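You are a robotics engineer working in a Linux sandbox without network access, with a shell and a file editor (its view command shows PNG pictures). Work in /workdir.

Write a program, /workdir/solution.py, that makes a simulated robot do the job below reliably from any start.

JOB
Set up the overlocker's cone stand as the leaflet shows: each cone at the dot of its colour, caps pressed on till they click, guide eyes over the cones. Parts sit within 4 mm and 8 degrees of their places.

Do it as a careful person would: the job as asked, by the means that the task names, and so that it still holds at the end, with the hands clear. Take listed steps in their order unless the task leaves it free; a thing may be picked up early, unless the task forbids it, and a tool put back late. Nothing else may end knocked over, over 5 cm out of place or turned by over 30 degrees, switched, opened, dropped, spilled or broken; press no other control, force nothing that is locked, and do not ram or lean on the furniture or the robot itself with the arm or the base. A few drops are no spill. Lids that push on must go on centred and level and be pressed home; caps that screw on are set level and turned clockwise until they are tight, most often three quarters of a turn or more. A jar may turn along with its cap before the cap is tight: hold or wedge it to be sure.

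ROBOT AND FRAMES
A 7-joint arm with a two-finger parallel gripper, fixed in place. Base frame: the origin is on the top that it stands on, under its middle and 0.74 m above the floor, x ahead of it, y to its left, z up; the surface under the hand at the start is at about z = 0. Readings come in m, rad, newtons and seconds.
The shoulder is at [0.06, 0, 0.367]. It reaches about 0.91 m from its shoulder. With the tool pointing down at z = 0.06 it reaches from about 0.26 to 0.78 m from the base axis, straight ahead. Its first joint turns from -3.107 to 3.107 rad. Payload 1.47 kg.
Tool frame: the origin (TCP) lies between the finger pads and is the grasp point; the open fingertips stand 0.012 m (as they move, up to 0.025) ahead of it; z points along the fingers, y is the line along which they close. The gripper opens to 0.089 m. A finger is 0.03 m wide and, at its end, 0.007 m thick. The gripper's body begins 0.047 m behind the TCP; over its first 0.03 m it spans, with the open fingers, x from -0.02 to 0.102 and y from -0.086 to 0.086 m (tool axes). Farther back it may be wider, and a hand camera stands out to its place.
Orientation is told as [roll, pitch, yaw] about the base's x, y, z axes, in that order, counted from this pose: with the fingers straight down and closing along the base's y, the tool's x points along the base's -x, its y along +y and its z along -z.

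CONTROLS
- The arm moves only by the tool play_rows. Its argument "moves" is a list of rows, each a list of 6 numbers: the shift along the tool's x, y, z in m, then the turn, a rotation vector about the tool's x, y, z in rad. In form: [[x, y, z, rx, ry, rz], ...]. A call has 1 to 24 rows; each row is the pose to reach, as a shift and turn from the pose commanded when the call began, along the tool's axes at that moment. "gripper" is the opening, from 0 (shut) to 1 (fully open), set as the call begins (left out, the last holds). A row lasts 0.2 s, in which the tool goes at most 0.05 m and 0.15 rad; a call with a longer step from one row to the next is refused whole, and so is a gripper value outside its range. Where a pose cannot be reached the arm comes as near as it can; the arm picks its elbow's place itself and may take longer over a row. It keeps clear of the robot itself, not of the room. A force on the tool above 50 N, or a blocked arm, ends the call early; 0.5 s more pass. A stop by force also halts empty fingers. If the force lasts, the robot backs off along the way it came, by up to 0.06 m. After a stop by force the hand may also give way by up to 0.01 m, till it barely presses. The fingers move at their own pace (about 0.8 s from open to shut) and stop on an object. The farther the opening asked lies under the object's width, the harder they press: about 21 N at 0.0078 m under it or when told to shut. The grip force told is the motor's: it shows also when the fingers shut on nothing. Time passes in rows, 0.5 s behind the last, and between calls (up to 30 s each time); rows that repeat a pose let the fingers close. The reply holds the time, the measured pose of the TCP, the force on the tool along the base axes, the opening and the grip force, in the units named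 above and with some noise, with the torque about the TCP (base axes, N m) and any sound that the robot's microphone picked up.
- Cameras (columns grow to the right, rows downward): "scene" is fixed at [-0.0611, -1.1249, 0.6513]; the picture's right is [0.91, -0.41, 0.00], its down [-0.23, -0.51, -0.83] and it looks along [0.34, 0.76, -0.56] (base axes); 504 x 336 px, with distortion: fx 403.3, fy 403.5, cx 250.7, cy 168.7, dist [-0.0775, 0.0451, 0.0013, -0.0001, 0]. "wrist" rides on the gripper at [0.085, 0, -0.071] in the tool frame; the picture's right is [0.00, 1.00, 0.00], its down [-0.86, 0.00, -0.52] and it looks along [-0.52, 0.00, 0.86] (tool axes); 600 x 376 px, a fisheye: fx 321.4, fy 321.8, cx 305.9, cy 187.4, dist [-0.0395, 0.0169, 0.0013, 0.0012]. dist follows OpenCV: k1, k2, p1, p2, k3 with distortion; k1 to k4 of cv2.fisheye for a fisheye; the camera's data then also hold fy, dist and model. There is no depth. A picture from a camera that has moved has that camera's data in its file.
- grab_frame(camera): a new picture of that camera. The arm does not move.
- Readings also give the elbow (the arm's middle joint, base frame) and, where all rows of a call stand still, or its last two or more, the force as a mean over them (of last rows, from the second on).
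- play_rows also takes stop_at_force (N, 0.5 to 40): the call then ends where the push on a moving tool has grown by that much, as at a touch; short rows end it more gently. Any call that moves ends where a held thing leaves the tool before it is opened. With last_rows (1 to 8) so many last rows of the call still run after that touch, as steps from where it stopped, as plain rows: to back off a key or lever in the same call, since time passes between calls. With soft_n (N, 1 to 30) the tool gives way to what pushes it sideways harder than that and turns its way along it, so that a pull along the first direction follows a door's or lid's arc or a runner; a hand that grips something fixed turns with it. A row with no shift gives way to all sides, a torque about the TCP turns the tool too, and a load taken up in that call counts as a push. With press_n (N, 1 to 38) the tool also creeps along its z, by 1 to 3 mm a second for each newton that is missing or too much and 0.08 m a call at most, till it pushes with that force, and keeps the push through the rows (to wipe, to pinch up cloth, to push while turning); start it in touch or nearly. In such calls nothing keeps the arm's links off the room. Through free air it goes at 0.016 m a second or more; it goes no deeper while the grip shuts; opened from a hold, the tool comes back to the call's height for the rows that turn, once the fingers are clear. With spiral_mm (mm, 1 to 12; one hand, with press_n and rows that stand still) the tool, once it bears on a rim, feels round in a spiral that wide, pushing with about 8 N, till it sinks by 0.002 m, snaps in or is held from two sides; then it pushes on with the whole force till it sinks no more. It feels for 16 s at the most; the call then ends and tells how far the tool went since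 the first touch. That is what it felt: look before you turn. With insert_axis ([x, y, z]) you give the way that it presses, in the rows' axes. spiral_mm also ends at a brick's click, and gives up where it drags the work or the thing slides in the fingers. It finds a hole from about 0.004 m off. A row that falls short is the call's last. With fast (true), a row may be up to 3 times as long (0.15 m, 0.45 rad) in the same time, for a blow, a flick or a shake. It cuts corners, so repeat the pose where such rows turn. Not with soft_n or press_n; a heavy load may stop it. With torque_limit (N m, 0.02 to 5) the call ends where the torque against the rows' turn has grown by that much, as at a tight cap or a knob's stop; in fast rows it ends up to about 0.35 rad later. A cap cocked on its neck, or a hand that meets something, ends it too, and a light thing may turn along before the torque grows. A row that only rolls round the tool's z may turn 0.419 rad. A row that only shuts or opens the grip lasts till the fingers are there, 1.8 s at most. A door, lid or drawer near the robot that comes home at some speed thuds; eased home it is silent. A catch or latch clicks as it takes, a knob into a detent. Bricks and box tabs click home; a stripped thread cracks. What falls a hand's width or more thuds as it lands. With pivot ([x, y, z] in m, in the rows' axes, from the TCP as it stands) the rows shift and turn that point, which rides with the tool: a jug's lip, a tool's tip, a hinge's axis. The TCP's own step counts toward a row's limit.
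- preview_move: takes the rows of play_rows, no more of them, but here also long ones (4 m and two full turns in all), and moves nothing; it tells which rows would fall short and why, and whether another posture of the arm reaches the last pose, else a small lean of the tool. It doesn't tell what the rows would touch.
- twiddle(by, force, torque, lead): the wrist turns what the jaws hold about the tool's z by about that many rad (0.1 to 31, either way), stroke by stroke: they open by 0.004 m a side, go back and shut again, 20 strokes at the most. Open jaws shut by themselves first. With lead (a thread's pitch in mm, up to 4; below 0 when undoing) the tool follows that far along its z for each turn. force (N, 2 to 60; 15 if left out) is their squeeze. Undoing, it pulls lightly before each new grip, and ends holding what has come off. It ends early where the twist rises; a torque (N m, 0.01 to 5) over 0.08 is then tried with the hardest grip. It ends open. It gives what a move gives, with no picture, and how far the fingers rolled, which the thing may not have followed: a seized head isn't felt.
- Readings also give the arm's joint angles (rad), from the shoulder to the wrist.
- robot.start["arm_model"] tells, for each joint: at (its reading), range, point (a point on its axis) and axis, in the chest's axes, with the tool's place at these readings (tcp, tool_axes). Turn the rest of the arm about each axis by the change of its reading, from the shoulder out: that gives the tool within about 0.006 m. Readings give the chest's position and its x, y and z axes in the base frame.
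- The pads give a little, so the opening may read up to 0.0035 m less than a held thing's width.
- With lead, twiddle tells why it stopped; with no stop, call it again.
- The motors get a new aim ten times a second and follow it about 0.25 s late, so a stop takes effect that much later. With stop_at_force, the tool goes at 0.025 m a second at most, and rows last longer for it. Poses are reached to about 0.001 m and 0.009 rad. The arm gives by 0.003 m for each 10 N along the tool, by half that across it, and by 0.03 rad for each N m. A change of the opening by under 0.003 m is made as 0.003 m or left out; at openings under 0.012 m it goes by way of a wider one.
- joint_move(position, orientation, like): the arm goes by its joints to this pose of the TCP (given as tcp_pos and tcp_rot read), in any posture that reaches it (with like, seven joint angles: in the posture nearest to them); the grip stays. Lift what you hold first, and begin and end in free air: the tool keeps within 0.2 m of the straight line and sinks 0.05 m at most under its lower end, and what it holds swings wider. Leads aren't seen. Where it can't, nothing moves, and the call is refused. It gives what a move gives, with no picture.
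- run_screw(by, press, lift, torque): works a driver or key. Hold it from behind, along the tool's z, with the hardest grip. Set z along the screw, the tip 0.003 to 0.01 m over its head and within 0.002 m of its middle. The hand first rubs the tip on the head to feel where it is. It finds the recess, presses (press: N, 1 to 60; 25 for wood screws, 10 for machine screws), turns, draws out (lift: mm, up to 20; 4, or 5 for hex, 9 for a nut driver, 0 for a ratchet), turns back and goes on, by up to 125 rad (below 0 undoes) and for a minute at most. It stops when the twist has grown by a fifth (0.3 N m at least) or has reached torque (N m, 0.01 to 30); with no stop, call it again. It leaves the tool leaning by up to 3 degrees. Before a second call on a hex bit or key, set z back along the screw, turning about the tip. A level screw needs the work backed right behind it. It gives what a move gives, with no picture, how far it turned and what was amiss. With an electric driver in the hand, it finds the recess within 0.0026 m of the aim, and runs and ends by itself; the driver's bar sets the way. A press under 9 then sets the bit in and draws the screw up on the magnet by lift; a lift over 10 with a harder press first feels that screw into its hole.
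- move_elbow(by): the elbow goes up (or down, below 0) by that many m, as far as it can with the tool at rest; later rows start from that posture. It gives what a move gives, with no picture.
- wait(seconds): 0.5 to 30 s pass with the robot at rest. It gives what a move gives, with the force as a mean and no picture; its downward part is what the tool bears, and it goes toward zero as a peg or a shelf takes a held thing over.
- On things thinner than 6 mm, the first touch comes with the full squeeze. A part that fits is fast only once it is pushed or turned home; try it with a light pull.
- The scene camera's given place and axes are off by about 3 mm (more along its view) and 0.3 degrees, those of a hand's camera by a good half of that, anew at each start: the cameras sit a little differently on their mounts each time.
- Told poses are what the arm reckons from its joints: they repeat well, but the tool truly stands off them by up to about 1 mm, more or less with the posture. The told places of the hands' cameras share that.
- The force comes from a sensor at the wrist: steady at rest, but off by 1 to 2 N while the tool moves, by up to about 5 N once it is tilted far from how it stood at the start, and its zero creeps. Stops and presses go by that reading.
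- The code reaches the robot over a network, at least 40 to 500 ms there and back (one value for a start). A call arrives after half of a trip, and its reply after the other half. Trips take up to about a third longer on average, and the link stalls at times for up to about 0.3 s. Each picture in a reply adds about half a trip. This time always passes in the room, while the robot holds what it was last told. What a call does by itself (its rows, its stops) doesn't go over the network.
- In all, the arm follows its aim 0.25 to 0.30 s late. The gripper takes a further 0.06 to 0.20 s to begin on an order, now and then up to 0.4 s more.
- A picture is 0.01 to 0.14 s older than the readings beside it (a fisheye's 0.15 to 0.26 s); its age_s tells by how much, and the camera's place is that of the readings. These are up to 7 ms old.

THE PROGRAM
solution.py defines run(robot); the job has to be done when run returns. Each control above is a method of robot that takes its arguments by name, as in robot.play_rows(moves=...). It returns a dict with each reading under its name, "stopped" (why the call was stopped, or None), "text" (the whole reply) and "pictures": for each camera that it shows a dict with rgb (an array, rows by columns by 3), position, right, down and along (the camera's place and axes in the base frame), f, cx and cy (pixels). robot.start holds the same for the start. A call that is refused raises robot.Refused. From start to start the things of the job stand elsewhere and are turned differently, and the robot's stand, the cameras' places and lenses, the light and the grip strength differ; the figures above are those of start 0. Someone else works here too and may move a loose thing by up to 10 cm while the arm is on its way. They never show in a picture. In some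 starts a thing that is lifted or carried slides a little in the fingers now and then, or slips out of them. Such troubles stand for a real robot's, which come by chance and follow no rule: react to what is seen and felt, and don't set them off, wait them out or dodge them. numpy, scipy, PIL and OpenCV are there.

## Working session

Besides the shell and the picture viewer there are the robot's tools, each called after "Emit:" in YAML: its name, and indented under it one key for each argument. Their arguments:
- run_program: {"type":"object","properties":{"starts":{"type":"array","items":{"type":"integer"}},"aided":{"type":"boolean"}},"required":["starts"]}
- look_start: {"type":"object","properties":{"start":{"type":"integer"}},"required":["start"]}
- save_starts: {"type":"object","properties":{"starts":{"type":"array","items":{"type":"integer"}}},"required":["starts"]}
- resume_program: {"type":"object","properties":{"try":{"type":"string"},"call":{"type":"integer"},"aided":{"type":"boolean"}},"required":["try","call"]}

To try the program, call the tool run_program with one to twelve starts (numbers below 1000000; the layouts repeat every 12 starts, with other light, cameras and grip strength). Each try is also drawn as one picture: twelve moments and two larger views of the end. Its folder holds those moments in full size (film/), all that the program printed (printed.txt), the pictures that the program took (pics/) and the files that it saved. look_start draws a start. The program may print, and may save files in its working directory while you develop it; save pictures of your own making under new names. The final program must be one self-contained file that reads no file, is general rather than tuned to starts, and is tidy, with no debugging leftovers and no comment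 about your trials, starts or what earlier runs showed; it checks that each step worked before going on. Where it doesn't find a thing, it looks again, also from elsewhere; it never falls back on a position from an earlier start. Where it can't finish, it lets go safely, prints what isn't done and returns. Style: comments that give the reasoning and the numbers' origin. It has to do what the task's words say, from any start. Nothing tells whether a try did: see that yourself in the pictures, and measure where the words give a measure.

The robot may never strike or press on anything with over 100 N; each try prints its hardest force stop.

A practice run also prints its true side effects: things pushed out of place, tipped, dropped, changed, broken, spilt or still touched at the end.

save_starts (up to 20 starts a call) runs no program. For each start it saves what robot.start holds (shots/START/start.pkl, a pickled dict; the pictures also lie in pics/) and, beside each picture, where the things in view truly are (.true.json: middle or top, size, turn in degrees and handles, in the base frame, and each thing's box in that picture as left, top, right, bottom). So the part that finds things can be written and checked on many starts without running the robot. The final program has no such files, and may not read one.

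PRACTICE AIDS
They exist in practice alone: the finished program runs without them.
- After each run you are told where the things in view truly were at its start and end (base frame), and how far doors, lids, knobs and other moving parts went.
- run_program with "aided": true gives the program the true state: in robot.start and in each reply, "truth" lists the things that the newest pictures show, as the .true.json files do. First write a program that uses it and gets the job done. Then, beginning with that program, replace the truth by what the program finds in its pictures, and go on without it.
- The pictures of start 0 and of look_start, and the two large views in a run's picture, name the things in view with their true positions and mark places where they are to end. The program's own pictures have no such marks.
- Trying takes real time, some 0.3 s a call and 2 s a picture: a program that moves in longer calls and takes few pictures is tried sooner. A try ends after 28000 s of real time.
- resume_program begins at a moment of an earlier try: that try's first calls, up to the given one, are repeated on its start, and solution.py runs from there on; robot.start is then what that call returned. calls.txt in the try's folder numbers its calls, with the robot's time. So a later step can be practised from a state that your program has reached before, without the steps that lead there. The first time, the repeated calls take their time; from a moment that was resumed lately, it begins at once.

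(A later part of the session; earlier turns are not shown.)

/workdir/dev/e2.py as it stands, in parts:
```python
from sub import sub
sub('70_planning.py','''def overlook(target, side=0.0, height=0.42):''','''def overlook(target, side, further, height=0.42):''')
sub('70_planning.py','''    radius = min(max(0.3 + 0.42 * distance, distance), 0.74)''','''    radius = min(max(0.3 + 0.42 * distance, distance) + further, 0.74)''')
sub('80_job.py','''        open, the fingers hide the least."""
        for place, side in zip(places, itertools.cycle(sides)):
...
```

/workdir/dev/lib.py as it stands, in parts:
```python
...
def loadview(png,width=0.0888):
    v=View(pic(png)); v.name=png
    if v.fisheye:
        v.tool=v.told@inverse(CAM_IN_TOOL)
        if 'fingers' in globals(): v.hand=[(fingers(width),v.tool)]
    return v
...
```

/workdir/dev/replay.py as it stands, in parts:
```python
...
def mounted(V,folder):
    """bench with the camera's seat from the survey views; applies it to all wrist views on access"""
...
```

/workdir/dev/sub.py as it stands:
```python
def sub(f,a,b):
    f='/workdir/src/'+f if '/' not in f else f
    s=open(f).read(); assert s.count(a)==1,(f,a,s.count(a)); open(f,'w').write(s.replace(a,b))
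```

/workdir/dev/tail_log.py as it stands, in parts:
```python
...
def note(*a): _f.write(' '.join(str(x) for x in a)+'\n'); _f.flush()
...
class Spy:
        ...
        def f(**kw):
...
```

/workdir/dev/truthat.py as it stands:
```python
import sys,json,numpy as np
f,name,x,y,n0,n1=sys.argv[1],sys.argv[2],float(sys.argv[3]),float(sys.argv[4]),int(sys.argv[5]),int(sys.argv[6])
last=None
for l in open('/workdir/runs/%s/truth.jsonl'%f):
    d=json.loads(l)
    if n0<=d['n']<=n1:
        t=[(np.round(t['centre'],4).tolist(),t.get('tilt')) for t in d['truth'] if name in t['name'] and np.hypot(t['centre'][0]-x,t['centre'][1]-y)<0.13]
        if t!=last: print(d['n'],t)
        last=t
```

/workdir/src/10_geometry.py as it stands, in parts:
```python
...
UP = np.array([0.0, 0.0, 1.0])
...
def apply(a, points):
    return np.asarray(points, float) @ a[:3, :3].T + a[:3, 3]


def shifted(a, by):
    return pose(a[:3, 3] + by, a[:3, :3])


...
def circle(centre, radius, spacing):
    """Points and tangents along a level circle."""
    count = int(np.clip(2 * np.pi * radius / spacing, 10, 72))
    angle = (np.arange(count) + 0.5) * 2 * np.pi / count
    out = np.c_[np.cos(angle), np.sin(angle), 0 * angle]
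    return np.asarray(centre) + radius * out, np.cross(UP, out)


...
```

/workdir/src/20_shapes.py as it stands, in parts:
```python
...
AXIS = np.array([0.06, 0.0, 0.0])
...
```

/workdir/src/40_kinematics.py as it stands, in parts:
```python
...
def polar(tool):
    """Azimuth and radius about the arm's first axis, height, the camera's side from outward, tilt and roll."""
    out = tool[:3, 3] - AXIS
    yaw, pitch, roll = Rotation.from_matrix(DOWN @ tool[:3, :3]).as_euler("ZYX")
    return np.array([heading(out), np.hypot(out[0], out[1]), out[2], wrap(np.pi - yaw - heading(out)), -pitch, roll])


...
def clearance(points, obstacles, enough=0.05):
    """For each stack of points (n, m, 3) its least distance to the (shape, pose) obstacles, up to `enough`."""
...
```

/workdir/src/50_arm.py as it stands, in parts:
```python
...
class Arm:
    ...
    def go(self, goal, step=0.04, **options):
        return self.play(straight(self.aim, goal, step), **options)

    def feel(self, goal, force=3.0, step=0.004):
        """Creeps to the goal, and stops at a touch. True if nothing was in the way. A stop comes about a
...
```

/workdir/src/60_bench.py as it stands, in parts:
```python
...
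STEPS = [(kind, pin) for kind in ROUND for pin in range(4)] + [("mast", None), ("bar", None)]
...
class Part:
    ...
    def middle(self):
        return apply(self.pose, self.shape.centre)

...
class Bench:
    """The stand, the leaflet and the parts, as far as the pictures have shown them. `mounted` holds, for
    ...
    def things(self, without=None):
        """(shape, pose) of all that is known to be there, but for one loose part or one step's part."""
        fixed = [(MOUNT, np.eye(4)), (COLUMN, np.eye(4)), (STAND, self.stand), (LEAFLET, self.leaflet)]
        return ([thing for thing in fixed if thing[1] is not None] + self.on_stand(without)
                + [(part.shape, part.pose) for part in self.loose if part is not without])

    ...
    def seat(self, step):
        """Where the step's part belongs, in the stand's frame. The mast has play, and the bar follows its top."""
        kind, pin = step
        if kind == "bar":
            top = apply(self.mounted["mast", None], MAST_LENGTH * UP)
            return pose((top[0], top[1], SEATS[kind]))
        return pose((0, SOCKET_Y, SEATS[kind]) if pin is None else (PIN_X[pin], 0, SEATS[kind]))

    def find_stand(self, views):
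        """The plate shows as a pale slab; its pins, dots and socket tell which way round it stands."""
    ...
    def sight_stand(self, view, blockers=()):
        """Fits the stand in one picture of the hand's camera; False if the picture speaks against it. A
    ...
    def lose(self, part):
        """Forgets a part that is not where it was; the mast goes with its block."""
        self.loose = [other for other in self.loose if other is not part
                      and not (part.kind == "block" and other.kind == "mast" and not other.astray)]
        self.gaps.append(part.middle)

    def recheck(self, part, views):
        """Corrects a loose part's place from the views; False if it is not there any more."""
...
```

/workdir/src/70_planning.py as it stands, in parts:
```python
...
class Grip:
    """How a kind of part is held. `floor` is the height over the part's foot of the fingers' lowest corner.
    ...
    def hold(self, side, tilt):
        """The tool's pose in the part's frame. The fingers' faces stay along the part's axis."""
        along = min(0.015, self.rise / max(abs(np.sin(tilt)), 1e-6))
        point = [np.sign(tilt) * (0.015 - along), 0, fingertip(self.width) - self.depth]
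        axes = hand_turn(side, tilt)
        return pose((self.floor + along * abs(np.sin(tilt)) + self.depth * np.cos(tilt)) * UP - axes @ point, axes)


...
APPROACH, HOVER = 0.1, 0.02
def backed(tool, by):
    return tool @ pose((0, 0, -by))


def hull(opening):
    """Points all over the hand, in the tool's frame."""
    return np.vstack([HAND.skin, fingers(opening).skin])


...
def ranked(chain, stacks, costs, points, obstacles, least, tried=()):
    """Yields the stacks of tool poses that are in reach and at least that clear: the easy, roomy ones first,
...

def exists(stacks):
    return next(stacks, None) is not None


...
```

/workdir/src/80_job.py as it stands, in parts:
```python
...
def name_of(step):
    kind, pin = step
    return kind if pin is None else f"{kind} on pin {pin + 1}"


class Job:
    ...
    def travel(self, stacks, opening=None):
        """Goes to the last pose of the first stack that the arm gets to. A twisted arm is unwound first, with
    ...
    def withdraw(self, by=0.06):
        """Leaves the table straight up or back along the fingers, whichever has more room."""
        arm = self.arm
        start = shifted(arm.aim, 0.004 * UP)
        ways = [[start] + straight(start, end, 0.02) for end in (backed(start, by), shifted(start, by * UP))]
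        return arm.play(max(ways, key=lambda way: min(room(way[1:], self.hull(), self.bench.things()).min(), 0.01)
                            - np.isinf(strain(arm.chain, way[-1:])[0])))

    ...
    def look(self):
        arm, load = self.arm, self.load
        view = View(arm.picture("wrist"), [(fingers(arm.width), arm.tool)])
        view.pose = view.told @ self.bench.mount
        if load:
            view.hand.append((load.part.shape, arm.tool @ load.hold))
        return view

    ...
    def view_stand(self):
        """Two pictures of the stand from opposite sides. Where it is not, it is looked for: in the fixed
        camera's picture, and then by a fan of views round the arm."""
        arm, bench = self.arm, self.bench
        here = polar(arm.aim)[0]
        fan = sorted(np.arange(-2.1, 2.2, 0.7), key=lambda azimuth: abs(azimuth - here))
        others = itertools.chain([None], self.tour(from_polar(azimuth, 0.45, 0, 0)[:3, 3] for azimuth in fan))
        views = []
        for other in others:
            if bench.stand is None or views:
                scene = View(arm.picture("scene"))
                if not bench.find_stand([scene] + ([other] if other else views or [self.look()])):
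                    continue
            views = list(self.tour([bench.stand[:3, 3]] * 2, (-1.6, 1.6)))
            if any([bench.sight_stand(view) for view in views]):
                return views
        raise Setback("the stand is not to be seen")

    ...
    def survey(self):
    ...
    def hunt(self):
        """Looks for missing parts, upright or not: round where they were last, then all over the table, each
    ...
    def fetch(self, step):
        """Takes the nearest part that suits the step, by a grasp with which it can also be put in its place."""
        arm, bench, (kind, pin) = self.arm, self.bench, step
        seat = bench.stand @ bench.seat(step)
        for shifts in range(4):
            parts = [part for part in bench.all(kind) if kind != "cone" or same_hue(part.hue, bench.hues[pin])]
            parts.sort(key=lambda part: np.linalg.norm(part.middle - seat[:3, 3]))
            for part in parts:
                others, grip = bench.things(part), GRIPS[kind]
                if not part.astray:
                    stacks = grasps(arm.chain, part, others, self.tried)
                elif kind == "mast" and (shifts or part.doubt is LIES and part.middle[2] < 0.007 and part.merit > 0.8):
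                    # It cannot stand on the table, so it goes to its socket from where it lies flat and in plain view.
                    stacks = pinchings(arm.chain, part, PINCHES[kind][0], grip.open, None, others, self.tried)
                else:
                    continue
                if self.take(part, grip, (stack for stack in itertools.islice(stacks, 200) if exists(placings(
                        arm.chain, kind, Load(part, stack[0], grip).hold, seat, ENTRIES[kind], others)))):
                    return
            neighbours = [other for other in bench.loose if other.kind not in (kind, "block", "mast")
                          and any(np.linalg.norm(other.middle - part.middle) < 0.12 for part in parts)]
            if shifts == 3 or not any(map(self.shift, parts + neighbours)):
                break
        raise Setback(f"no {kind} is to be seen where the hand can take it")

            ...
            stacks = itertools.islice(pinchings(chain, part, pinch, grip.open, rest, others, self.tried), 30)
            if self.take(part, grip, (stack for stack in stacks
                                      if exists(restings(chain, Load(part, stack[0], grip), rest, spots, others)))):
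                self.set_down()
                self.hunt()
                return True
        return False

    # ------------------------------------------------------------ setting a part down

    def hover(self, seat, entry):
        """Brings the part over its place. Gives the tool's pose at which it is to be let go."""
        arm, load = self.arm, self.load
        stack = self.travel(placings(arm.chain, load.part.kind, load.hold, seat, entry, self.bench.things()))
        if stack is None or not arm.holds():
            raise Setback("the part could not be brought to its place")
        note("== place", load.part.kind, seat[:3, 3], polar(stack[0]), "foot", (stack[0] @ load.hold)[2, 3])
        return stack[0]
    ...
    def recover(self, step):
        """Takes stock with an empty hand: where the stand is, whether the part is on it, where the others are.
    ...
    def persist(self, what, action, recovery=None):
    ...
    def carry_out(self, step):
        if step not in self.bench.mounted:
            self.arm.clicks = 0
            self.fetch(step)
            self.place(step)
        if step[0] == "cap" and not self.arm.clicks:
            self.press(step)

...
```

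Emit:
run_program:
  starts: [24,25,28,30,31,32,34,35]
  aided: true

```text
start 24: the program ran to its end; ended at 979 s after 578 calls; force stops 0; side effects: none; picture: runs/020_start24/film.png
truly, at the start (base frame, m): felt pad middle [0.31, -0.124, 0.004], turned -84.0 degrees; cone holder middle [0.196, -0.13, 0.019], turned -74.0 degrees; thread cone middle [0.434, -0.571, 0.038], turned -67.0 degrees; felt pad middle [0.256, -0.56, 0.004], turned -80.0 degrees; cone holder middle [0.189, -0.51, 0.019], turned -78.0 degrees; thread cone middle [0.423, -0.684, 0.038], turned -102.0 degrees; felt pad middle [0.253, -0.017, 0.004], turned -67.0 degrees; cone holder middle [0.121, -0.15, 0.019], turned -77.0 degrees; thread cone middle [0.444, -0.154, 0.038], turned -120.0 degrees; felt pad middle [0.296, -0.681, 0.004], turned -91.0 degrees; cone holder middle [0.12, -0.607, 0.019], turned -57.0 degrees; thread cone middle [0.457, -0.027, 0.038], turned -72.0 degrees; mast middle [0.172, -0.709, 0.106], turned -91.0 degrees; thread guide bar middle [0.126, -0.343, 0.009], turned -113.0 degrees; cone cap middle [0.177, -0.034, 0.01], turned -94.0 degrees; cone cap middle [0.17, 0.045, 0.01], turned -64.0 degrees
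truly, at the end (base frame, m): felt pad middle [0.299, -0.242, 0.018], turned -111.0 degrees; thread cone middle [0.298, -0.243, 0.06], turned -53.0 degrees; felt pad middle [0.299, -0.314, 0.018], turned -67.0 degrees; thread cone middle [0.298, -0.314, 0.06], turned -113.0 degrees; felt pad middle [0.299, -0.458, 0.018], turned -126.0 degrees; thread cone middle [0.298, -0.386, 0.06], turned -163.0 degrees; felt pad middle [0.299, -0.386, 0.018], turned -66.0 degrees; thread cone middle [0.299, -0.459, 0.06], turned -132.0 degrees; mast middle [0.341, -0.35, 0.114], turned -90.0 degrees; thread guide bar middle [0.32, -0.35, 0.209], turned -90.0 degrees; cone cap middle [0.299, -0.314, 0.109], turned -139.0 degrees; cone cap middle [0.299, -0.458, 0.109], turned -157.0 degrees; cone cap middle [0.299, -0.386, 0.109], turned -127.0 degrees; cone cap middle [0.299, -0.242, 0.109], turned -108.0 degrees; stand base middle [0.304, -0.35, 0.058], turned -90.0 degrees; leaflet middle [0.609, -0.418, 0.133], turned -88.0 degrees
cap on pin 3: the part slipped out
bar: the part did not come up with the hand
The cone stand is set up.

start 25: the program ran to its end; ended at 796 s after 465 calls; force stops 0; side effects: none; picture: runs/020_start25/film.png
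truly, at the start (base frame, m): felt pad middle [0.545, 0.243, 0.004], turned -151.0 degrees; cone holder middle [0.517, 0.313, 0.019], turned -115.0 degrees; thread cone middle [0.398, -0.208, 0.038], turned -151.0 degrees; felt pad middle [0.31, -0.089, 0.004], turned -133.0 degrees; cone holder middle [0.255, -0.038, 0.019], turned -168.0 degrees; thread cone middle [0.303, -0.255, 0.038], turned -145.0 degrees; felt pad middle [0.681, 0.27, 0.004], turned -160.0 degrees; cone holder middle [0.631, 0.326, 0.019], turned -164.0 degrees; thread cone middle [0.667, 0.146, 0.038], turned -120.0 degrees; felt pad middle [0.341, -0.162, 0.004], turned -134.0 degrees; cone holder middle [0.206, -0.105, 0.019], turned -166.0 degrees; thread cone middle [0.736, 0.194, 0.038], turned -150.0 degrees; mast middle [0.181, -0.222, 0.106], turned -140.0 degrees; thread guide bar middle [0.337, 0.133, 0.009], turned -143.0 degrees; cone cap middle [0.603, 0.451, 0.01], turned -136.0 degrees; cone cap middle [0.676, 0.381, 0.01], turned -126.0 degrees
truly, at the end (base frame, m): felt pad middle [0.535, 0.112, 0.018], turned -168.0 degrees; thread cone middle [0.536, 0.112, 0.06], turned -106.0 degrees; felt pad middle [0.484, 0.061, 0.018], turned -127.0 degrees; thread cone middle [0.485, 0.061, 0.06], turned -87.0 degrees; felt pad middle [0.382, -0.04, 0.018], turned -140.0 degrees; thread cone middle [0.434, 0.01, 0.06], turned -136.0 degrees; felt pad middle [0.434, 0.01, 0.018], turned -112.0 degrees; thread cone middle [0.383, -0.041, 0.06], turned -168.0 degrees; mast middle [0.489, 0.007, 0.114], turned 135.0 degrees; thread guide bar middle [0.474, 0.021, 0.209], turned -135.0 degrees; cone cap middle [0.383, -0.04, 0.109], turned 87.0 degrees; cone cap middle [0.433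, 0.011, 0.109], turned -126.0 degrees; cone cap middle [0.535, 0.113, 0.109], turned -178.0 degrees; cone cap middle [0.484, 0.062, 0.109], turned 165.0 degrees; leaflet middle [0.693, -0.118, 0.133], turned -141.0 degrees; stand base middle [0.462, 0.033, 0.058], turned -135.0 degrees
mast: the part slipped out
The cone stand is set up.

start 28: the program ran to its end; ended at 782 s after 426 calls; force stops 0; side effects: none; picture: runs/020_start28/film.png
truly, at the start (base frame, m): felt pad middle [0.282, -0.131, 0.004], turned -91.0 degrees; cone holder middle [0.182, -0.158, 0.019], turned -54.0 degrees; thread cone middle [0.412, -0.531, 0.038], turned -93.0 degrees; felt pad middle [0.323, -0.554, 0.004], turned -102.0 degrees; cone holder middle [0.157, -0.525, 0.019], turned -72.0 degrees; thread cone middle [0.494, -0.628, 0.038], turned -80.0 degrees; felt pad middle [0.274, -0.039, 0.004], turned -119.0 degrees; cone holder middle [0.163, -0.035, 0.019], turned -98.0 degrees; thread cone middle [0.398, -0.153, 0.038], turned -87.0 degrees; felt pad middle [0.275, -0.692, 0.004], turned -68.0 degrees; cone holder middle [0.162, -0.59, 0.019], turned -73.0 degrees; thread cone middle [0.43, -0.05, 0.038], turned -68.0 degrees; mast middle [0.112, -0.742, 0.106], turned -94.0 degrees; thread guide bar middle [0.184, -0.356, 0.009], turned -95.0 degrees; cone cap middle [0.183, 0.077, 0.01], turned -81.0 degrees; cone cap middle [0.362, -0.07, 0.01], turned -106.0 degrees
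truly, at the end (base frame, m): thread cone middle [0.3, -0.243, 0.06], turned -78.0 degrees; thread cone middle [0.3, -0.315, 0.06], turned -91.0 degrees; felt pad middle [0.299, -0.458, 0.018], turned -142.0 degrees; thread cone middle [0.3, -0.386, 0.06], turned -117.0 degrees; thread cone middle [0.3, -0.458, 0.06], turned -114.0 degrees; mast middle [0.341, -0.35, 0.114], turned -90.0 degrees; thread guide bar middle [0.321, -0.35, 0.209], turned -90.0 degrees; cone cap middle [0.299, -0.458, 0.109], turned -171.0 degrees; cone cap middle [0.299, -0.242, 0.109], turned -136.0 degrees; cone cap middle [0.299, -0.386, 0.109], turned -153.0 degrees; cone cap middle [0.299, -0.314, 0.109], turned -172.0 degrees; stand base middle [0.304, -0.35, 0.058], turned -90.0 degrees; leaflet middle [0.576, -0.331, 0.133], turned -85.0 degrees
The cone stand is set up.

start 30: the program ran to its end; ended at 1679 s after 905 calls; force stops 0; side effects: none; picture: runs/020_start30/film.png
truly, at the start (base frame, m): felt pad middle [0.364, -0.073, 0.004], turned -37.0 degrees; cone holder middle [0.253, -0.066, 0.019], turned -16.0 degrees; thread cone middle [0.734, -0.203, 0.038], turned -64.0 degrees; felt pad middle [0.647, -0.287, 0.004], turned -72.0 degrees; cone holder middle [0.565, -0.387, 0.019], turned -48.0 degrees; thread cone middle [0.824, -0.29, 0.038], turned -78.0 degrees; felt pad middle [0.386, 0.079, 0.004], turned -34.0 degrees; cone holder middle [0.28, 0.016, 0.019], turned -45.0 degrees; thread cone middle [0.486, 0.104, 0.038], turned -45.0 degrees; felt pad middle [0.734, -0.313, 0.004], turned -46.0 degrees; cone holder middle [0.679, -0.356, 0.019], turned -26.0 degrees; thread cone middle [0.435, 0.227, 0.038], turned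 -10.0 degrees; mast middle [0.716, -0.493, 0.106], turned -80.0 degrees; thread guide bar middle [0.462, -0.253, 0.009], turned -37.0 degrees; cone cap middle [0.16, -0.08, 0.01], turned -54.0 degrees; cone cap middle [0.205, 0.118, 0.01], turned -67.0 degrees
truly, at the end (base frame, m): felt pad middle [0.364, -0.073, 0.004], turned -37.0 degrees; cone holder middle [0.253, -0.066, 0.019], turned -16.0 degrees; thread cone middle [0.734, -0.203, 0.038], turned -64.0 degrees; felt pad middle [0.647, -0.287, 0.004], turned -72.0 degrees; cone holder middle [0.565, -0.387, 0.019], turned -48.0 degrees; thread cone middle [0.824, -0.29, 0.038], turned -78.0 degrees; felt pad middle [0.386, 0.079, 0.004], turned -34.0 degrees; cone holder middle [0.28, 0.016, 0.019], turned -45.0 degrees; thread cone middle [0.486, 0.104, 0.038], turned -45.0 degrees; felt pad middle [0.734, -0.313, 0.004], turned -46.0 degrees; cone holder middle [0.679, -0.356, 0.019], turned -26.0 degrees; thread cone middle [0.435, 0.227, 0.038], turned -10.0 degrees; mast middle [0.716, -0.493, 0.106], turned -80.0 degrees; thread guide bar middle [0.462, -0.253, 0.009], turned -37.0 degrees; cone cap middle [0.16, -0.08, 0.01], turned -54.0 degrees; cone cap middle [0.205, 0.118, 0.01], turned -67.0 degrees
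survey: the stand is not to be seen
survey: the stand is not to be seen
survey: the stand is not to be seen
survey: the stand is not to be seen
survey: the stand is not to be seen
survey: the stand is not to be seen
survey: the stand is not to be seen
Giving up: survey failed 7 times
Not done: pad on pin 1, pad on pin 2, pad on pin 3, pad on pin 4, holder on pin 1, holder on pin 2, holder on pin 3, holder on pin 4, cone on pin 1, cone on pin 2, cone on pin 3, cone on pin 4, cap on pin 1, cap on pin 2, cap on pin 3, cap on pin 4, mast, bar

start 31: the program ran to its end; ended at 611 s after 309 calls; force stops 0; side effects: none; picture: runs/020_start31/film.png
truly, at the start (base frame, m): felt pad middle [0.321, -0.033, 0.004], turned -26.0 degrees; cone holder middle [0.249, -0.064, 0.019], turned -75.0 degrees; thread cone middle [0.73, -0.192, 0.038], turned -63.0 degrees; felt pad middle [0.656, -0.26, 0.004], turned -50.0 degrees; cone holder middle [0.544, -0.331, 0.019], turned -16.0 degrees; thread cone middle [0.819, -0.287, 0.038], turned -68.0 degrees; felt pad middle [0.328, 0.082, 0.004], turned -25.0 degrees; cone holder middle [0.25, 0.047, 0.019], turned -66.0 degrees; thread cone middle [0.423, 0.11, 0.038], turned -51.0 degrees; felt pad middle [0.767, -0.362, 0.004], turned -18.0 degrees; cone holder middle [0.628, -0.349, 0.019], turned -73.0 degrees; thread cone middle [0.408, 0.202, 0.038], turned -45.0 degrees; mast middle [0.728, -0.454, 0.106], turned -81.0 degrees; thread guide bar middle [0.442, -0.192, 0.009], turned -50.0 degrees; cone cap middle [0.208, -0.008, 0.01], turned -47.0 degrees; cone cap middle [0.356, 0.162, 0.01], turned -55.0 degrees
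truly, at the end (base frame, m): felt pad middle [0.454, -0.03, 0.018], turned -53.0 degrees; thread cone middle [0.453, -0.029, 0.06], turned -48.0 degrees; felt pad middle [0.504, -0.081, 0.018], turned -45.0 degrees; cone holder middle [0.505, -0.081, 0.041], turned -1.0 degrees; thread cone middle [0.754, -0.399, 0.022], turned 96.0 degrees; felt pad middle [0.555, -0.132, 0.018], turned -86.0 degrees; cone holder middle [0.606, -0.183, 0.041], turned -126.0 degrees; thread cone middle [0.423, 0.11, 0.038], turned -51.0 degrees; felt pad middle [0.606, -0.183, 0.018], turned -10.0 degrees; cone holder middle [0.555, -0.132, 0.041], turned -58.0 degrees; thread cone middle [0.408, 0.202, 0.038], turned -45.0 degrees; mast middle [0.728, -0.455, 0.106], turned -81.0 degrees; thread guide bar middle [0.442, -0.192, 0.009], turned -50.0 degrees; cone cap middle [0.208, -0.008, 0.01], turned -47.0 degrees; cone cap middle [0.356, 0.162, 0.01], turned -55.0 degrees; cone cap middle [0.203, 0.161, 0.01], turned -60.0 degrees
cone on pin 2: the part slipped out
cone on pin 2: no cone is to be seen where the hand can take it
cone on pin 2: no cone is to be seen where the hand can take it
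cone on pin 2: no cone is to be seen where the hand can take it
cone on pin 2: no cone is to be seen where the hand can take it
cone on pin 2: no cone is to be seen where the hand can take it
cone on pin 2: no cone is to be seen where the hand can take it
Giving up: cone on pin 2 failed 7 times
Not done: cone on pin 2, cone on pin 3, cone on pin 4, cap on pin 1, cap on pin 2, cap on pin 3, cap on pin 4, mast, bar

start 32: the program ran to its end; ended at 726 s after 444 calls; force stops 0; side effects: none; picture: runs/020_start32/film.png
truly, at the start (base frame, m): felt pad middle [0.323, 0.004, 0.004], turned -66.0 degrees; cone holder middle [0.344, -0.079, 0.019], turned -19.0 degrees; thread cone middle [0.737, -0.191, 0.038], turned -33.0 degrees; felt pad middle [0.689, -0.271, 0.004], turned -57.0 degrees; cone holder middle [0.627, -0.353, 0.019], turned -49.0 degrees; thread cone middle [0.784, -0.261, 0.038], turned -39.0 degrees; felt pad middle [0.338, 0.129, 0.004], turned -62.0 degrees; cone holder middle [0.229, 0.021, 0.019], turned -11.0 degrees; thread cone middle [0.426, 0.089, 0.038], turned -36.0 degrees; felt pad middle [0.707, -0.373, 0.004], turned -40.0 degrees; cone holder middle [0.552, -0.42, 0.019], turned -41.0 degrees; thread cone middle [0.457, 0.184, 0.038], turned -26.0 degrees; mast middle [0.765, -0.464, 0.106], turned -34.0 degrees; thread guide bar middle [0.46, -0.252, 0.009], turned -69.0 degrees; cone cap middle [0.206, -0.065, 0.01], turned -35.0 degrees; cone cap middle [0.207, 0.098, 0.01], turned -28.0 degrees
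truly, at the end (base frame, m): felt pad middle [0.453, -0.03, 0.018], turned -65.0 degrees; thread cone middle [0.454, -0.03, 0.06], turned -17.0 degrees; felt pad middle [0.504, -0.081, 0.018], turned -58.0 degrees; thread cone middle [0.504, -0.081, 0.06], turned -39.0 degrees; felt pad middle [0.606, -0.183, 0.018], turned -112.0 degrees; thread cone middle [0.556, -0.132, 0.06], turned -66.0 degrees; felt pad middle [0.555, -0.132, 0.018], turned -5.0 degrees; thread cone middle [0.607, -0.183, 0.06], turned -71.0 degrees; mast middle [0.559, -0.077, 0.114], turned -45.0 degrees; thread guide bar middle [0.545, -0.091, 0.209], turned -45.0 degrees; cone cap middle [0.453, -0.03, 0.109], turned -5.0 degrees; cone cap middle [0.555, -0.132, 0.109], turned -72.0 degrees; cone cap middle [0.504, -0.081, 0.109], turned -72.0 degrees; cone cap middle [0.606, -0.183, 0.109], turned -94.0 degrees; stand base middle [0.533, -0.103, 0.058], turned -45.0 degrees; leaflet middle [0.733, 0.072, 0.133], turned -55.0 degrees
holder on pin 1: the fingers did not shut on the part
The cone stand is set up.

start 34: the program ran to its end; ended at 899 s after 454 calls; force stops 0; side effects: none; picture: runs/020_start34/film.png
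truly, at the start (base frame, m): felt pad middle [0.554, 0.369, 0.004], turned -136.0 degrees; cone holder middle [0.489, 0.44, 0.019], turned -161.0 degrees; thread cone middle [0.384, -0.039, 0.038], turned -114.0 degrees; felt pad middle [0.297, 0.051, 0.004], turned -133.0 degrees; cone holder middle [0.247, 0.118, 0.019], turned -112.0 degrees; thread cone middle [0.311, -0.093, 0.038], turned -159.0 degrees; felt pad middle [0.648, 0.382, 0.004], turned -118.0 degrees; cone holder middle [0.606, 0.436, 0.019], turned -163.0 degrees; thread cone middle [0.672, 0.27, 0.038], turned -123.0 degrees; felt pad middle [0.243, -0.046, 0.004], turned -140.0 degrees; cone holder middle [0.16, -0.001, 0.019], turned -137.0 degrees; thread cone middle [0.73, 0.335, 0.038], turned -139.0 degrees; mast middle [0.232, -0.145, 0.106], turned -132.0 degrees; thread guide bar middle [0.347, 0.259, 0.009], turned -117.0 degrees; cone cap middle [0.51, 0.547, 0.01], turned -107.0 degrees; cone cap middle [0.619, 0.567, 0.01], turned -114.0 degrees
truly, at the end (base frame, m): felt pad middle [0.536, 0.254, 0.018], turned -151.0 degrees; thread cone middle [0.536, 0.254, 0.06], turned -39.0 degrees; thread cone middle [0.485, 0.204, 0.06], turned -114.0 degrees; felt pad middle [0.382, 0.101, 0.018], turned -117.0 degrees; thread cone middle [0.434, 0.153, 0.06], turned -138.0 degrees; thread cone middle [0.382, 0.102, 0.06], turned -79.0 degrees; mast middle [0.488, 0.148, 0.114], turned -45.0 degrees; thread guide bar middle [0.474, 0.162, 0.209], turned -135.0 degrees; cone cap middle [0.484, 0.203, 0.109], turned -121.0 degrees; cone cap middle [0.383, 0.101, 0.109], turned -69.0 degrees; cone cap middle [0.535, 0.254, 0.109], turned -72.0 degrees; cone cap middle [0.433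, 0.152, 0.109], turned -100.0 degrees; leaflet middle [0.668, 0.053, 0.133], turned -137.0 degrees; stand base middle [0.462, 0.174, 0.058], turned -135.0 degrees
cone on pin 1: a part is not where it was
The cone stand is set up.

start 35: the program ran to its end; ended at 684 s after 437 calls; force stops 0; side effects: none; picture: runs/020_start35/film.png
truly, at the start (base frame, m): felt pad middle [0.355, -0.129, 0.004], turned -63.0 degrees; cone holder middle [0.21, -0.123, 0.019], turned -80.0 degrees; thread cone middle [0.439, -0.451, 0.038], turned -57.0 degrees; felt pad middle [0.194, -0.553, 0.004], turned -104.0 degrees; cone holder middle [0.121, -0.57, 0.019], turned -118.0 degrees; thread cone middle [0.426, -0.583, 0.038], turned -95.0 degrees; felt pad middle [0.353, -0.011, 0.004], turned -99.0 degrees; cone holder middle [0.134, -0.169, 0.019], turned -83.0 degrees; thread cone middle [0.474, -0.131, 0.038], turned -56.0 degrees; felt pad middle [0.284, -0.619, 0.004], turned -59.0 degrees; cone holder middle [0.161, -0.64, 0.019], turned -87.0 degrees; thread cone middle [0.477, -0.041, 0.038], turned -112.0 degrees; mast middle [0.215, -0.736, 0.106], turned -88.0 degrees; thread guide bar middle [0.151, -0.344, 0.009], turned -64.0 degrees; cone cap middle [0.217, -0.032, 0.01], turned -125.0 degrees; cone cap middle [0.16, 0.001, 0.01], turned -114.0 degrees
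truly, at the end (base frame, m): thread cone middle [0.299, -0.243, 0.06], turned -57.0 degrees; thread cone middle [0.298, -0.314, 0.06], turned -80.0 degrees; felt pad middle [0.299, -0.458, 0.018], turned -167.0 degrees; thread cone middle [0.299, -0.386, 0.06], turned -101.0 degrees; felt pad middle [0.299, -0.386, 0.018], turned -49.0 degrees; thread cone middle [0.299, -0.458, 0.06], turned -172.0 degrees; mast middle [0.341, -0.35, 0.114], turned -90.0 degrees; thread guide bar middle [0.321, -0.35, 0.209], turned -90.0 degrees; cone cap middle [0.299, -0.242, 0.109], turned -155.0 degrees; cone cap middle [0.299, -0.386, 0.109], turned -174.0 degrees; cone cap middle [0.299, -0.458, 0.109], turned 145.0 degrees; cone cap middle [0.299, -0.314, 0.109], turned -120.0 degrees; stand base middle [0.304, -0.35, 0.058], turned -90.0 degrees; leaflet middle [0.602, -0.427, 0.133], turned -94.0 degrees; mast rest middle [0.215, -0.736, 0.015], turned -88.0 degrees
The cone stand is set up.
```

```bash
cd /workdir && grep -E "^(find stand|sight stand|!!)" runs/020_start30/log.txt | head -16 | cut -c1-120; ls runs/020_start30/pics | head -12; cd dev && python3 - <<'EOF'
import cv2,glob,numpy as np
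fs=sorted(glob.glob('/workdir/runs/020_start30/pics/*.png'))[:6]
ims=[cv2.resize(cv2.imread(f),(600,376)) for f in fs]
cv2.imwrite('/workdir/dev/o.png',np.vstack([np.hstack(ims[i:i+2]) for i in (0,2,4)])); print([f[-15:] for f in fs])
EOF
```

```text
find stand 0.9230769230769231 1.0
sight stand support 0.27 seen 1.00 [  8.4359  12.5124   0.152   18.6822 -37.264   -0.1111]
sight stand support 0.31 seen 1.00 [ 10.572    9.084    4.4072 -12.7151 -22.9924   3.9343]
find stand 0.8996655518394648 1.0
sight stand support 0.29 seen 1.00 [  5.8953  11.869    5.0653 -14.1625 -12.5249   8.1873]
sight stand support 0.38 seen 1.00 [  6.757   14.4093 -11.3262  29.364   -4.297    2.3833]
find stand 0.9130434782608695 1.0
sight stand support 0.28 seen 1.00 [  6.2465  11.9703   4.9369  -7.289  -19.9424   7.2938]
sight stand support 0.32 seen 1.00 [ 10.0433   8.9351   5.183  -25.0719 -14.8091   9.104 ]
find stand 0.903010033444816 1.0
sight stand support 0.36 seen 1.00 [12.1546 15.2081  2.8872  5.2168 -4.9827  0.001 ]
sight stand support 0.32 seen 1.00 [ 10.0749   9.1616   5.2733 -19.3666 -17.9554   6.2446]
find stand 0.9096989966555183 1.0
sight stand support 0.35 seen 1.00 [12.3894 15.1033  3.0673  7.024  -5.449   0.5747]
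sight stand support 0.31 seen 1.00 [ 10.0382   8.6189   5.1525 -19.7984  -9.786    7.4502]
find stand 0.8929765886287625 1.0
000_scene.json
000_scene.png
000_wrist.json
000_wrist.png
008_scene.json
008_scene.png
009_wrist.json
009_wrist.png
014_wrist.json
014_wrist.png
022_wrist.json
022_wrist.png
['s/000_scene.png', 's/000_wrist.png', 's/008_scene.png', 's/009_wrist.png', 's/014_wrist.png', 's/022_wrist.png']
```

View /workdir/dev/o.png

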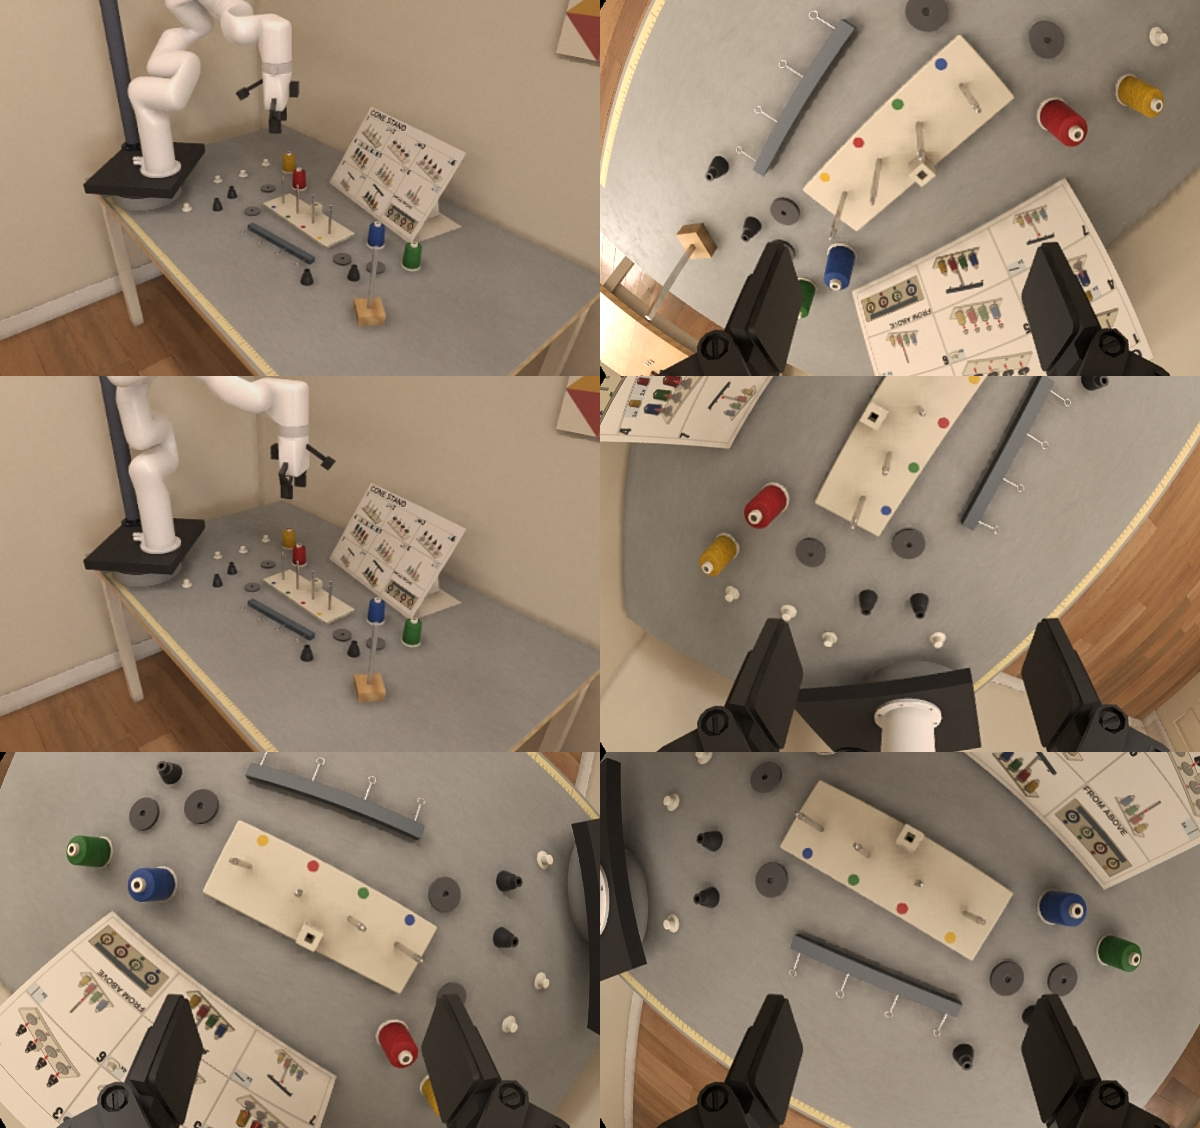

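```bash
cd /workdir/dev && cat > e3.py <<'EOF'
from sub import sub
sub('80_job.py','''            if any([bench.sight_stand(view) for view in views]):
                return views
''','''            # The fixed camera's 0.3 degrees come to 20 mm on the table, so these views may have to find it anew.
            for anew in (False, True):
                if (not anew or bench.find_stand(views)) and any([bench.sight_stand(view) for view in views]):
                    return views
''')
EOF
python3 e3.py; cat > t_fs.py <<'EOF'
from lib import *
b=Bench(); P='/workdir/runs/020_start30/pics/'
print(b.find_stand([loadview(P+'008_scene.png'),loadview(P+'009_wrist.png')]),b.stand[:3,3])
vs=[loadview(P+'014_wrist.png'),loadview(P+'022_wrist.png')]
print([b.sight_stand(v) for v in vs], b.find_stand(vs),[b.sight_stand(v) for v in vs],b.stand[:3,3],b.mount[:3,3])
EOF
python3 t_fs.py; cd ..; n=$(grep -n '^!!' runs/020_start31/log.txt | head -1 | cut -d: -f1); sed -n "$((n-8)),$((n+75))p" runs/020_start31/log.txt | grep -vE "preview_move|elbow room|grab_frame|   confirm (holder|pad|cap|bar)" | sed -E 's/ q \[[^]]*\]//; s/  +/ /g' | cut -c1-150 | head -60; python3 dev/truthat.py 020_start31 "thread cone" 0.77 -0.35 100 330 | cut -c1-150 | head
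```

```text
True [ 0.5257 -0.1289 -0.    ]
[False, False] True [np.True_, np.True_] [ 0.5305 -0.1053  0.    ] [-0.0023 -0.0021  0.0026]
 confirm cone [ 0.8195 -0.2872] moved 0.1 1 support 0.97 like 1.00
 207 play_rows 2 373.6 [0.7914, -0.2801, 0.1082] [0.002, 0.499, 2.88] F [0.0, -0.4, 0.1] w 0.0573 0.1 
 208 play_rows 13 {'stop_at_force': 4} 377.1 [0.8146, -0.2857, 0.0642] [0.002, 0.499, 2.88] F [-0.2, 0.0, 0.5] w 0.0573 0.0 
 209 play_rows 2 {'gripper': 0.382} 379.3 [0.8146, -0.2854, 0.0642] [0.002, 0.499, 2.88] F [-0.28, -0.04, 0.52] w 0.0423 28.1 
 210 play_rows 5 381.1 [0.7871, -0.2784, 0.1207] [0.002, 0.499, 2.88] F [-0.2, -0.2, -0.3] w 0.0423 27.6 
 212 play_rows 9 383.8 [0.7102, -0.2083, 0.199] [-0.002, 0.501, 2.651] F [-0.2, 0.0, 0.3] w 0.0351 0.0 stopped in row 5: the held thing left the tool;
!! setback cone on pin 2 the part slipped out
 213 play_rows 2 {'gripper': 0.574} 385.4 [0.7105, -0.2083, 0.1992] [-0.002, 0.501, 2.653] F [-0.07, -0.06, 0.3] w 0.0513 0.1 
 214 play_rows 4 387.1 [0.7103, -0.2081, 0.2491] [-0.002, 0.501, 2.653] F [0.1, 0.1, 0.6] w 0.0513 0.2 
 216 play_rows 9 390.2 [0.4886, -0.1366, 0.3595] [0.002, 0.002, 2.651] F [-0.2, 0.1, 0.0] w 0.0513 0.0 
 217 play_rows 3 391.6 [0.4887, -0.1374, 0.3598] [0.002, 0.002, 2.651] F [-0.11, -0.09, 0.04] w 0.0513 0.1 
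swing [ 0.26 -0.1 -0.54 2.04 -0.06 1.19 0.23] [-0.31 -0.08 -0. 2.04 -0. 1.19 -0. ] 0.03
 218 joint_move 0 393.4 [0.4888, -0.1373, 0.3601] [0.002, 0.004, 2.835] F [0.1, 0.1, 0.1] w 0.0513 0.1 
 220 play_rows 9 {'gripper': 1.0} 396.4 [0.5418, -0.0862, 0.36] [-0.004, 0.263, 1.78] F [-0.1, 0.0, 0.2] w 0.0888 0.1 
 221 play_rows 8 {'gripper': 1.0} 398.8 [0.5628, -0.0596, 0.3227] [0.002, 0.377, 1.321] F [0.18, 0.09, -0.14] w 0.0888 0.1 
 224 play_rows 9 {'gripper': 1.0} 402.5 [0.5575, -0.0946, 0.3231] [0.0, 0.377, 2.384] F [-0.1, -0.1, 0.0] w 0.0888 0.1 
 225 play_rows 9 {'gripper': 1.0} 405.1 [0.5499, -0.1288, 0.323] [0.004, 0.381, -2.829] F [-0.2, -0.2, 0.2] w 0.0888 0.1 
 226 play_rows 9 {'gripper': 1.0} 407.7 [0.54, -0.1623, 0.3227] [0.0, 0.381, -1.766] F [-0.1, -0.2, 0.0] w 0.0888 0.1 
 227 play_rows 3 {'gripper': 1.0} 409.1 [0.54, -0.1624, 0.3227] [0.0, 0.381, -1.768] F [-0.03, -0.1, -0.06] w 0.0888 0.1 
sight stand support 0.91 seen 0.75 [ 0.984 -0.5414 0.1171 -0.8032 -2.4165 0.2299]
sight stand support 0.94 seen 0.75 [ 0.46 -0.0443 0.3337 -2.6524 -0.6386 0.1555]
 hole -0.015532494
missing {'cone': 1}
 230 play_rows 9 {'gripper': 1.0} 413.0 [0.596, -0.2132, 0.3229] [-0.003, 0.447, -2.819] F [-0.1, -0.1, -0.2] w 0.0888 0.0 
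 231 play_rows 9 {'gripper': 1.0} 416.4 [0.6485, -0.2705, 0.322] [-0.002, 0.508, 2.403] F [-0.2, -0.1, 0.1] w 0.0888 0.1 
 232 play_rows 6 {'gripper': 1.0} 419.3 [0.6601, -0.2837, 0.3161] [0.004, 0.525, 2.178] F [0.01, -0.14, 0.17] w 0.0888 0.0 
swing [ 0.2 0.47 -0.67 1.75 -0.01 0.57 0.62] [-0.38 0.39 -0. 1.73 -0.48 0.64 0.92] 0.03
 233 joint_move 0 421.1 [0.6596, -0.284, 0.3156] [-0.002, 0.522, 2.175] F [0.0, -0.1, 0.1] w 0.0888 0.0 
 234 play_rows 1 422.1 [0.6596, -0.2841, 0.3158] [-0.002, 0.522, 2.175] F [0.02, 0.03, 0.19] w 0.0888 0.1 
 237 play_rows 9 {'gripper': 1.0} 425.6 [0.7067, -0.1493, 0.3171] [0.002, 0.525, -3.031] F [-0.1, -0.5, 0.0] w 0.0888 0.0 
 238 play_rows 5 {'gripper': 1.0} 427.4 [0.7119, -0.1198, 0.316] [0.001, 0.526, -2.796] F [-0.06, -0.07, 0.05] w 0.0888 0.1 
swing [-0.8 0.46 0.65 1.75 0.04 0.57 -0.64] [-0.24 0.39 0. 1.73 0.49 0.64 -0.93] 0.03
 239 joint_move 0 429.3 [0.7127, -0.1186, 0.3166] [-0.005, 0.52, -2.796] F [-0.1, -0.3, 0.0] w 0.0888 0.2 
 240 play_rows 1 430.3 [0.7127, -0.1188, 0.3161] [-0.003, 0.52, -2.796] F [-0.11, -0.26, 0.01] w 0.0888 0.2 
 confirm block [ 0.7288 -0.4549] moved 1.0 2 support 0.93 like 0.70
 confirm cone [ 0.7654 -0.3898] moved 11.1 2 support 0.39 like 0.95
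 astray cone [ 0.7567 -0.3967] [ 0.7543 -0.3995 0.0222] lean 95 2 merit 0.86 
missing {}
!! setback cone on pin 2 no cone is to be seen where the hand can take it
 243 play_rows 11 445.5 [0.5026, -0.0806, 0.3599] [0.002, 0.002, -2.791] F [-0.43, -0.07, 0.03] w 0.0888 0.1 
swing [-0.15 -0.09 -0.03 2.04 -0. 1.18 -0.53] [-0.18 -0.08 -0. 2.04 -0. 1.19 -0. ] 0.03
 244 joint_move 0 447.2 [0.5026, -0.0809, 0.3598] [0.002, 0.002, 2.96] F [0.0, -0.2, 0.1] w 0.0888 0.1 
 246 play_rows 9 {'gripper': 1.0} 450.3 [0.5393, -0.0687, 0.3602] [-0.002, 0.231, 1.972] F [0.1, -0.1, 0.2] w 0.0888 0.0 
 247 play_rows 10 {'gripper': 1.0} 453.1 [0.5629, -0.0592, 0.3226] [0.002, 0.377, 1.323] F [0.33, -0.02, -0.21] w 0.0888 0.0 
 250 play_rows 9 {'gripper': 1.0} 456.6 [0.5579, -0.0954, 0.3233] [0.004, 0.379, 2.39] F [-0.2, -0.1, 0.3] w 0.0888 0.1 
 251 play_rows 9 {'gripper': 1.0} 459.2 [0.5502, -0.129, 0.3226] [0.002, 0.381, -2.83] F [-0.2, -0.3, 0.1] w 0.0888 0.0 
 252 play_rows 9 {'gripper': 1.0} 461.9 [0.5396, -0.1631, 0.3222] [-0.003, 0.379, -1.765] F [0.3, -0.6, -0.2] w 0.0888 0.0 
 253 play_rows 3 {'gripper': 1.0} 463.3 [0.5394, -0.1628, 0.3226] [-0.002, 0.377, -1.766] F [-0.19, -0.2, -0.16] w 0.0888 0.0 
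sight stand support 0.91 seen 0.74 [ 0.4292 -0.451 -0.0232 -3.4296 -2.8648 0.393 ]
sight stand support 0.92 seen 0.74 [ 0.2467 -0.4389 0.1382 -4.329 -2.5744 0.7154]
 hole -0.010633469
missing {}
103 [([0.819, -0.287, 0.038], 0)]
222 [([0.754, -0.399, 0.022], 94)]
```

```bash
cd /workdir/dev && python3 - <<'EOF'
import cv2,glob,numpy as np
fs=sorted(glob.glob('/workdir/runs/020_start31/pics/*wrist.png'))
print([f[-13:-10] for f in fs][-24:])
sel=fs[-16:-12]
cv2.imwrite('/workdir/dev/o.png',np.vstack([np.hstack([cv2.imread(f) for f in sel[i:i+2]]) for i in (0,2)])); print([f[-13:-10] for f in sel])
EOF
```

```text
['178', '187', '196', '200', '209', '218', '221', '230', '239', '243', '260', '267', '275', '281', '289', '295', '303', '309', '317', '323', '331', '337', '345', '351']
['239', '243', '260', '267']
```

View /workdir/dev/o.png

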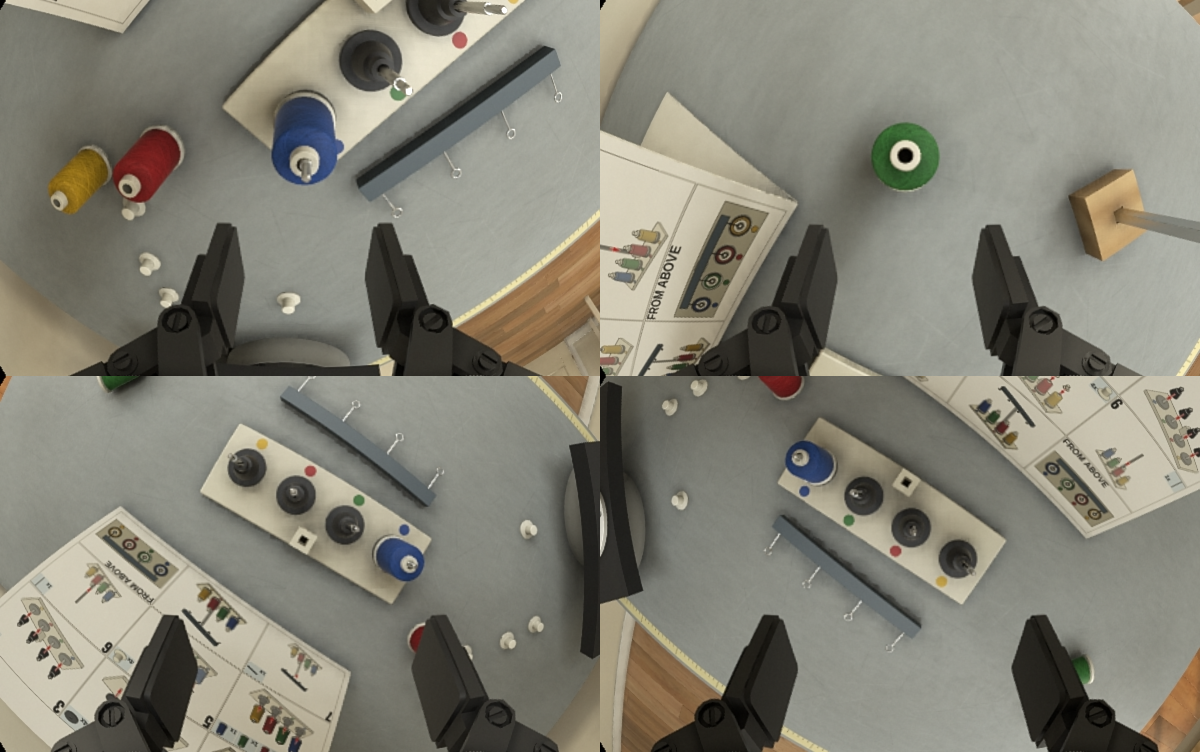

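```bash
cd /workdir/dev && cat > e4.py <<'EOF'
from sub import sub
sub('70_planning.py','''def exists(stacks):''','''def draggings(chain, part, obstacles, tried):
    """Stacks of poses for drawing a low part towards more room and easier reach, with the shut fingertips on
    top of it: the stroke's end, its start half-way down from the part's top to its middle, and the way in."""
    skin, ways = apply(part.pose, part.shape.skin), circle((0, 0, 0), 1, 0.5)[0]
    now, then = np.split(clearance(skin + np.r_[[0 * UP], 0.03 * ways][:, None], obstacles, 0.03), [1])
    awkward = np.abs(np.linalg.norm(part.middle + 0.03 * ways - AXIS, axis=1) - 0.47)
    tips, stacks, costs = Grip(0, (skin[:, 2].max() - part.middle[2]) / 2, 0.002), [], []
    for way, side, tilt in itertools.product(np.flatnonzero(then >= now), tips.sides[::2], (0, -0.35, 0.35, -0.65, -0.95)):
        start = shifted(tips.hold(side, tilt), part.middle)
        stacks.append([shifted(start, 0.05 * ways[way])] + [backed(start, by) for by in np.linspace(0, APPROACH, 4)])
        # A part that rolls stays longest under the fingertips if they go with their width ahead.
        costs.append(10 * awkward[way] - 60 * then[way] + abs(tilt) / 2 + abs(start[:3, 1] @ ways[way]) / 3)
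    return ranked(chain, stacks, costs, hull(0), obstacles, 0.002, tried)


def exists(stacks):''')
sub('80_job.py','''            if shifts == 3 or not any(map(self.shift, parts + neighbours)):''','''            if shifts == 3 or not (any(map(self.shift, parts + neighbours)) or any(map(self.drag, parts))):''')
sub('80_job.py','''    # ------------------------------------------------------------ setting a part down
''','''    def drag(self, part):
        """Draws a part that no pinch reaches away from what it lies against. A tall, upright one would topple."""
        arm, bench = self.arm, self.bench
        low = part.astray or part.kind in ("pad", "bar")
        stack = self.travel(draggings(arm.chain, part, bench.things(part), self.tried), 0.0) if low else None
        if stack is None:
            return False
        note("== drag", part.kind, part.middle, polar(stack[1]), (stack[0] - stack[1])[:3, 3])
        self.tried.append(stack[0])
        if bench.recheck(part, [self.look()]):
            if not arm.feel(stack[1], step=0.003):
                # The arm gives by 0.3 mm for each newton, so 1.5 mm past the touch it bears down with about 5 N.
                arm.go(shifted(arm.aim, -0.0015 * UP), rest=0)
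                arm.feel(shifted(arm.aim, (stack[0] - stack[1])[:3, 3]), 15)
            self.withdraw()
            bench.lose(part)
        self.hunt()
        return True

    # ------------------------------------------------------------ setting a part down
''')
EOF
python3 e4.py; cat > exp_resume.py <<'EOF'


def run(robot):
    robot=Spy(robot); job=Job(robot); b=job.bench
    for s in STEPS[:DONE]: b.mounted[s]=b.seat(s)
    job.survey()
    for step in STEPS[DONE:UPTO]:
        job.tried=[]
        job.persist(name_of(step), lambda: job.carry_out(step), lambda: job.recover(step))
    print('ok')
EOF
./bx.sh exp_resume.py "DONE=9; UPTO=10"; grep -n "" ../runs/020_start31/calls.txt | sed -n '205,222p' | cut -c1-120; wc -l ../runs/020_start31/calls.txt; grep -n -i "left the tool" ../runs/020_start31/calls.txt | cut -c1-150
```

```text
  1959  13901 108394 solution.py
205:205 371.8 s play_rows
206:206 372.1 s grab_frame
207:207 373.6 s play_rows
208:208 377.1 s play_rows
209:209 379.3 s play_rows
210:210 381.1 s play_rows
211:211 381.5 s preview_move
212:212 383.8 s play_rows
213:213 385.4 s play_rows
214:214 387.1 s play_rows
215:215 387.4 s preview_move
216:216 390.2 s play_rows
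217:217 391.6 s play_rows
218:218 393.4 s joint_move
219:219 393.8 s preview_move
220:220 396.4 s play_rows
221:221 398.8 s play_rows
222:222 399.1 s grab_frame
309 ../runs/020_start31/calls.txt
```

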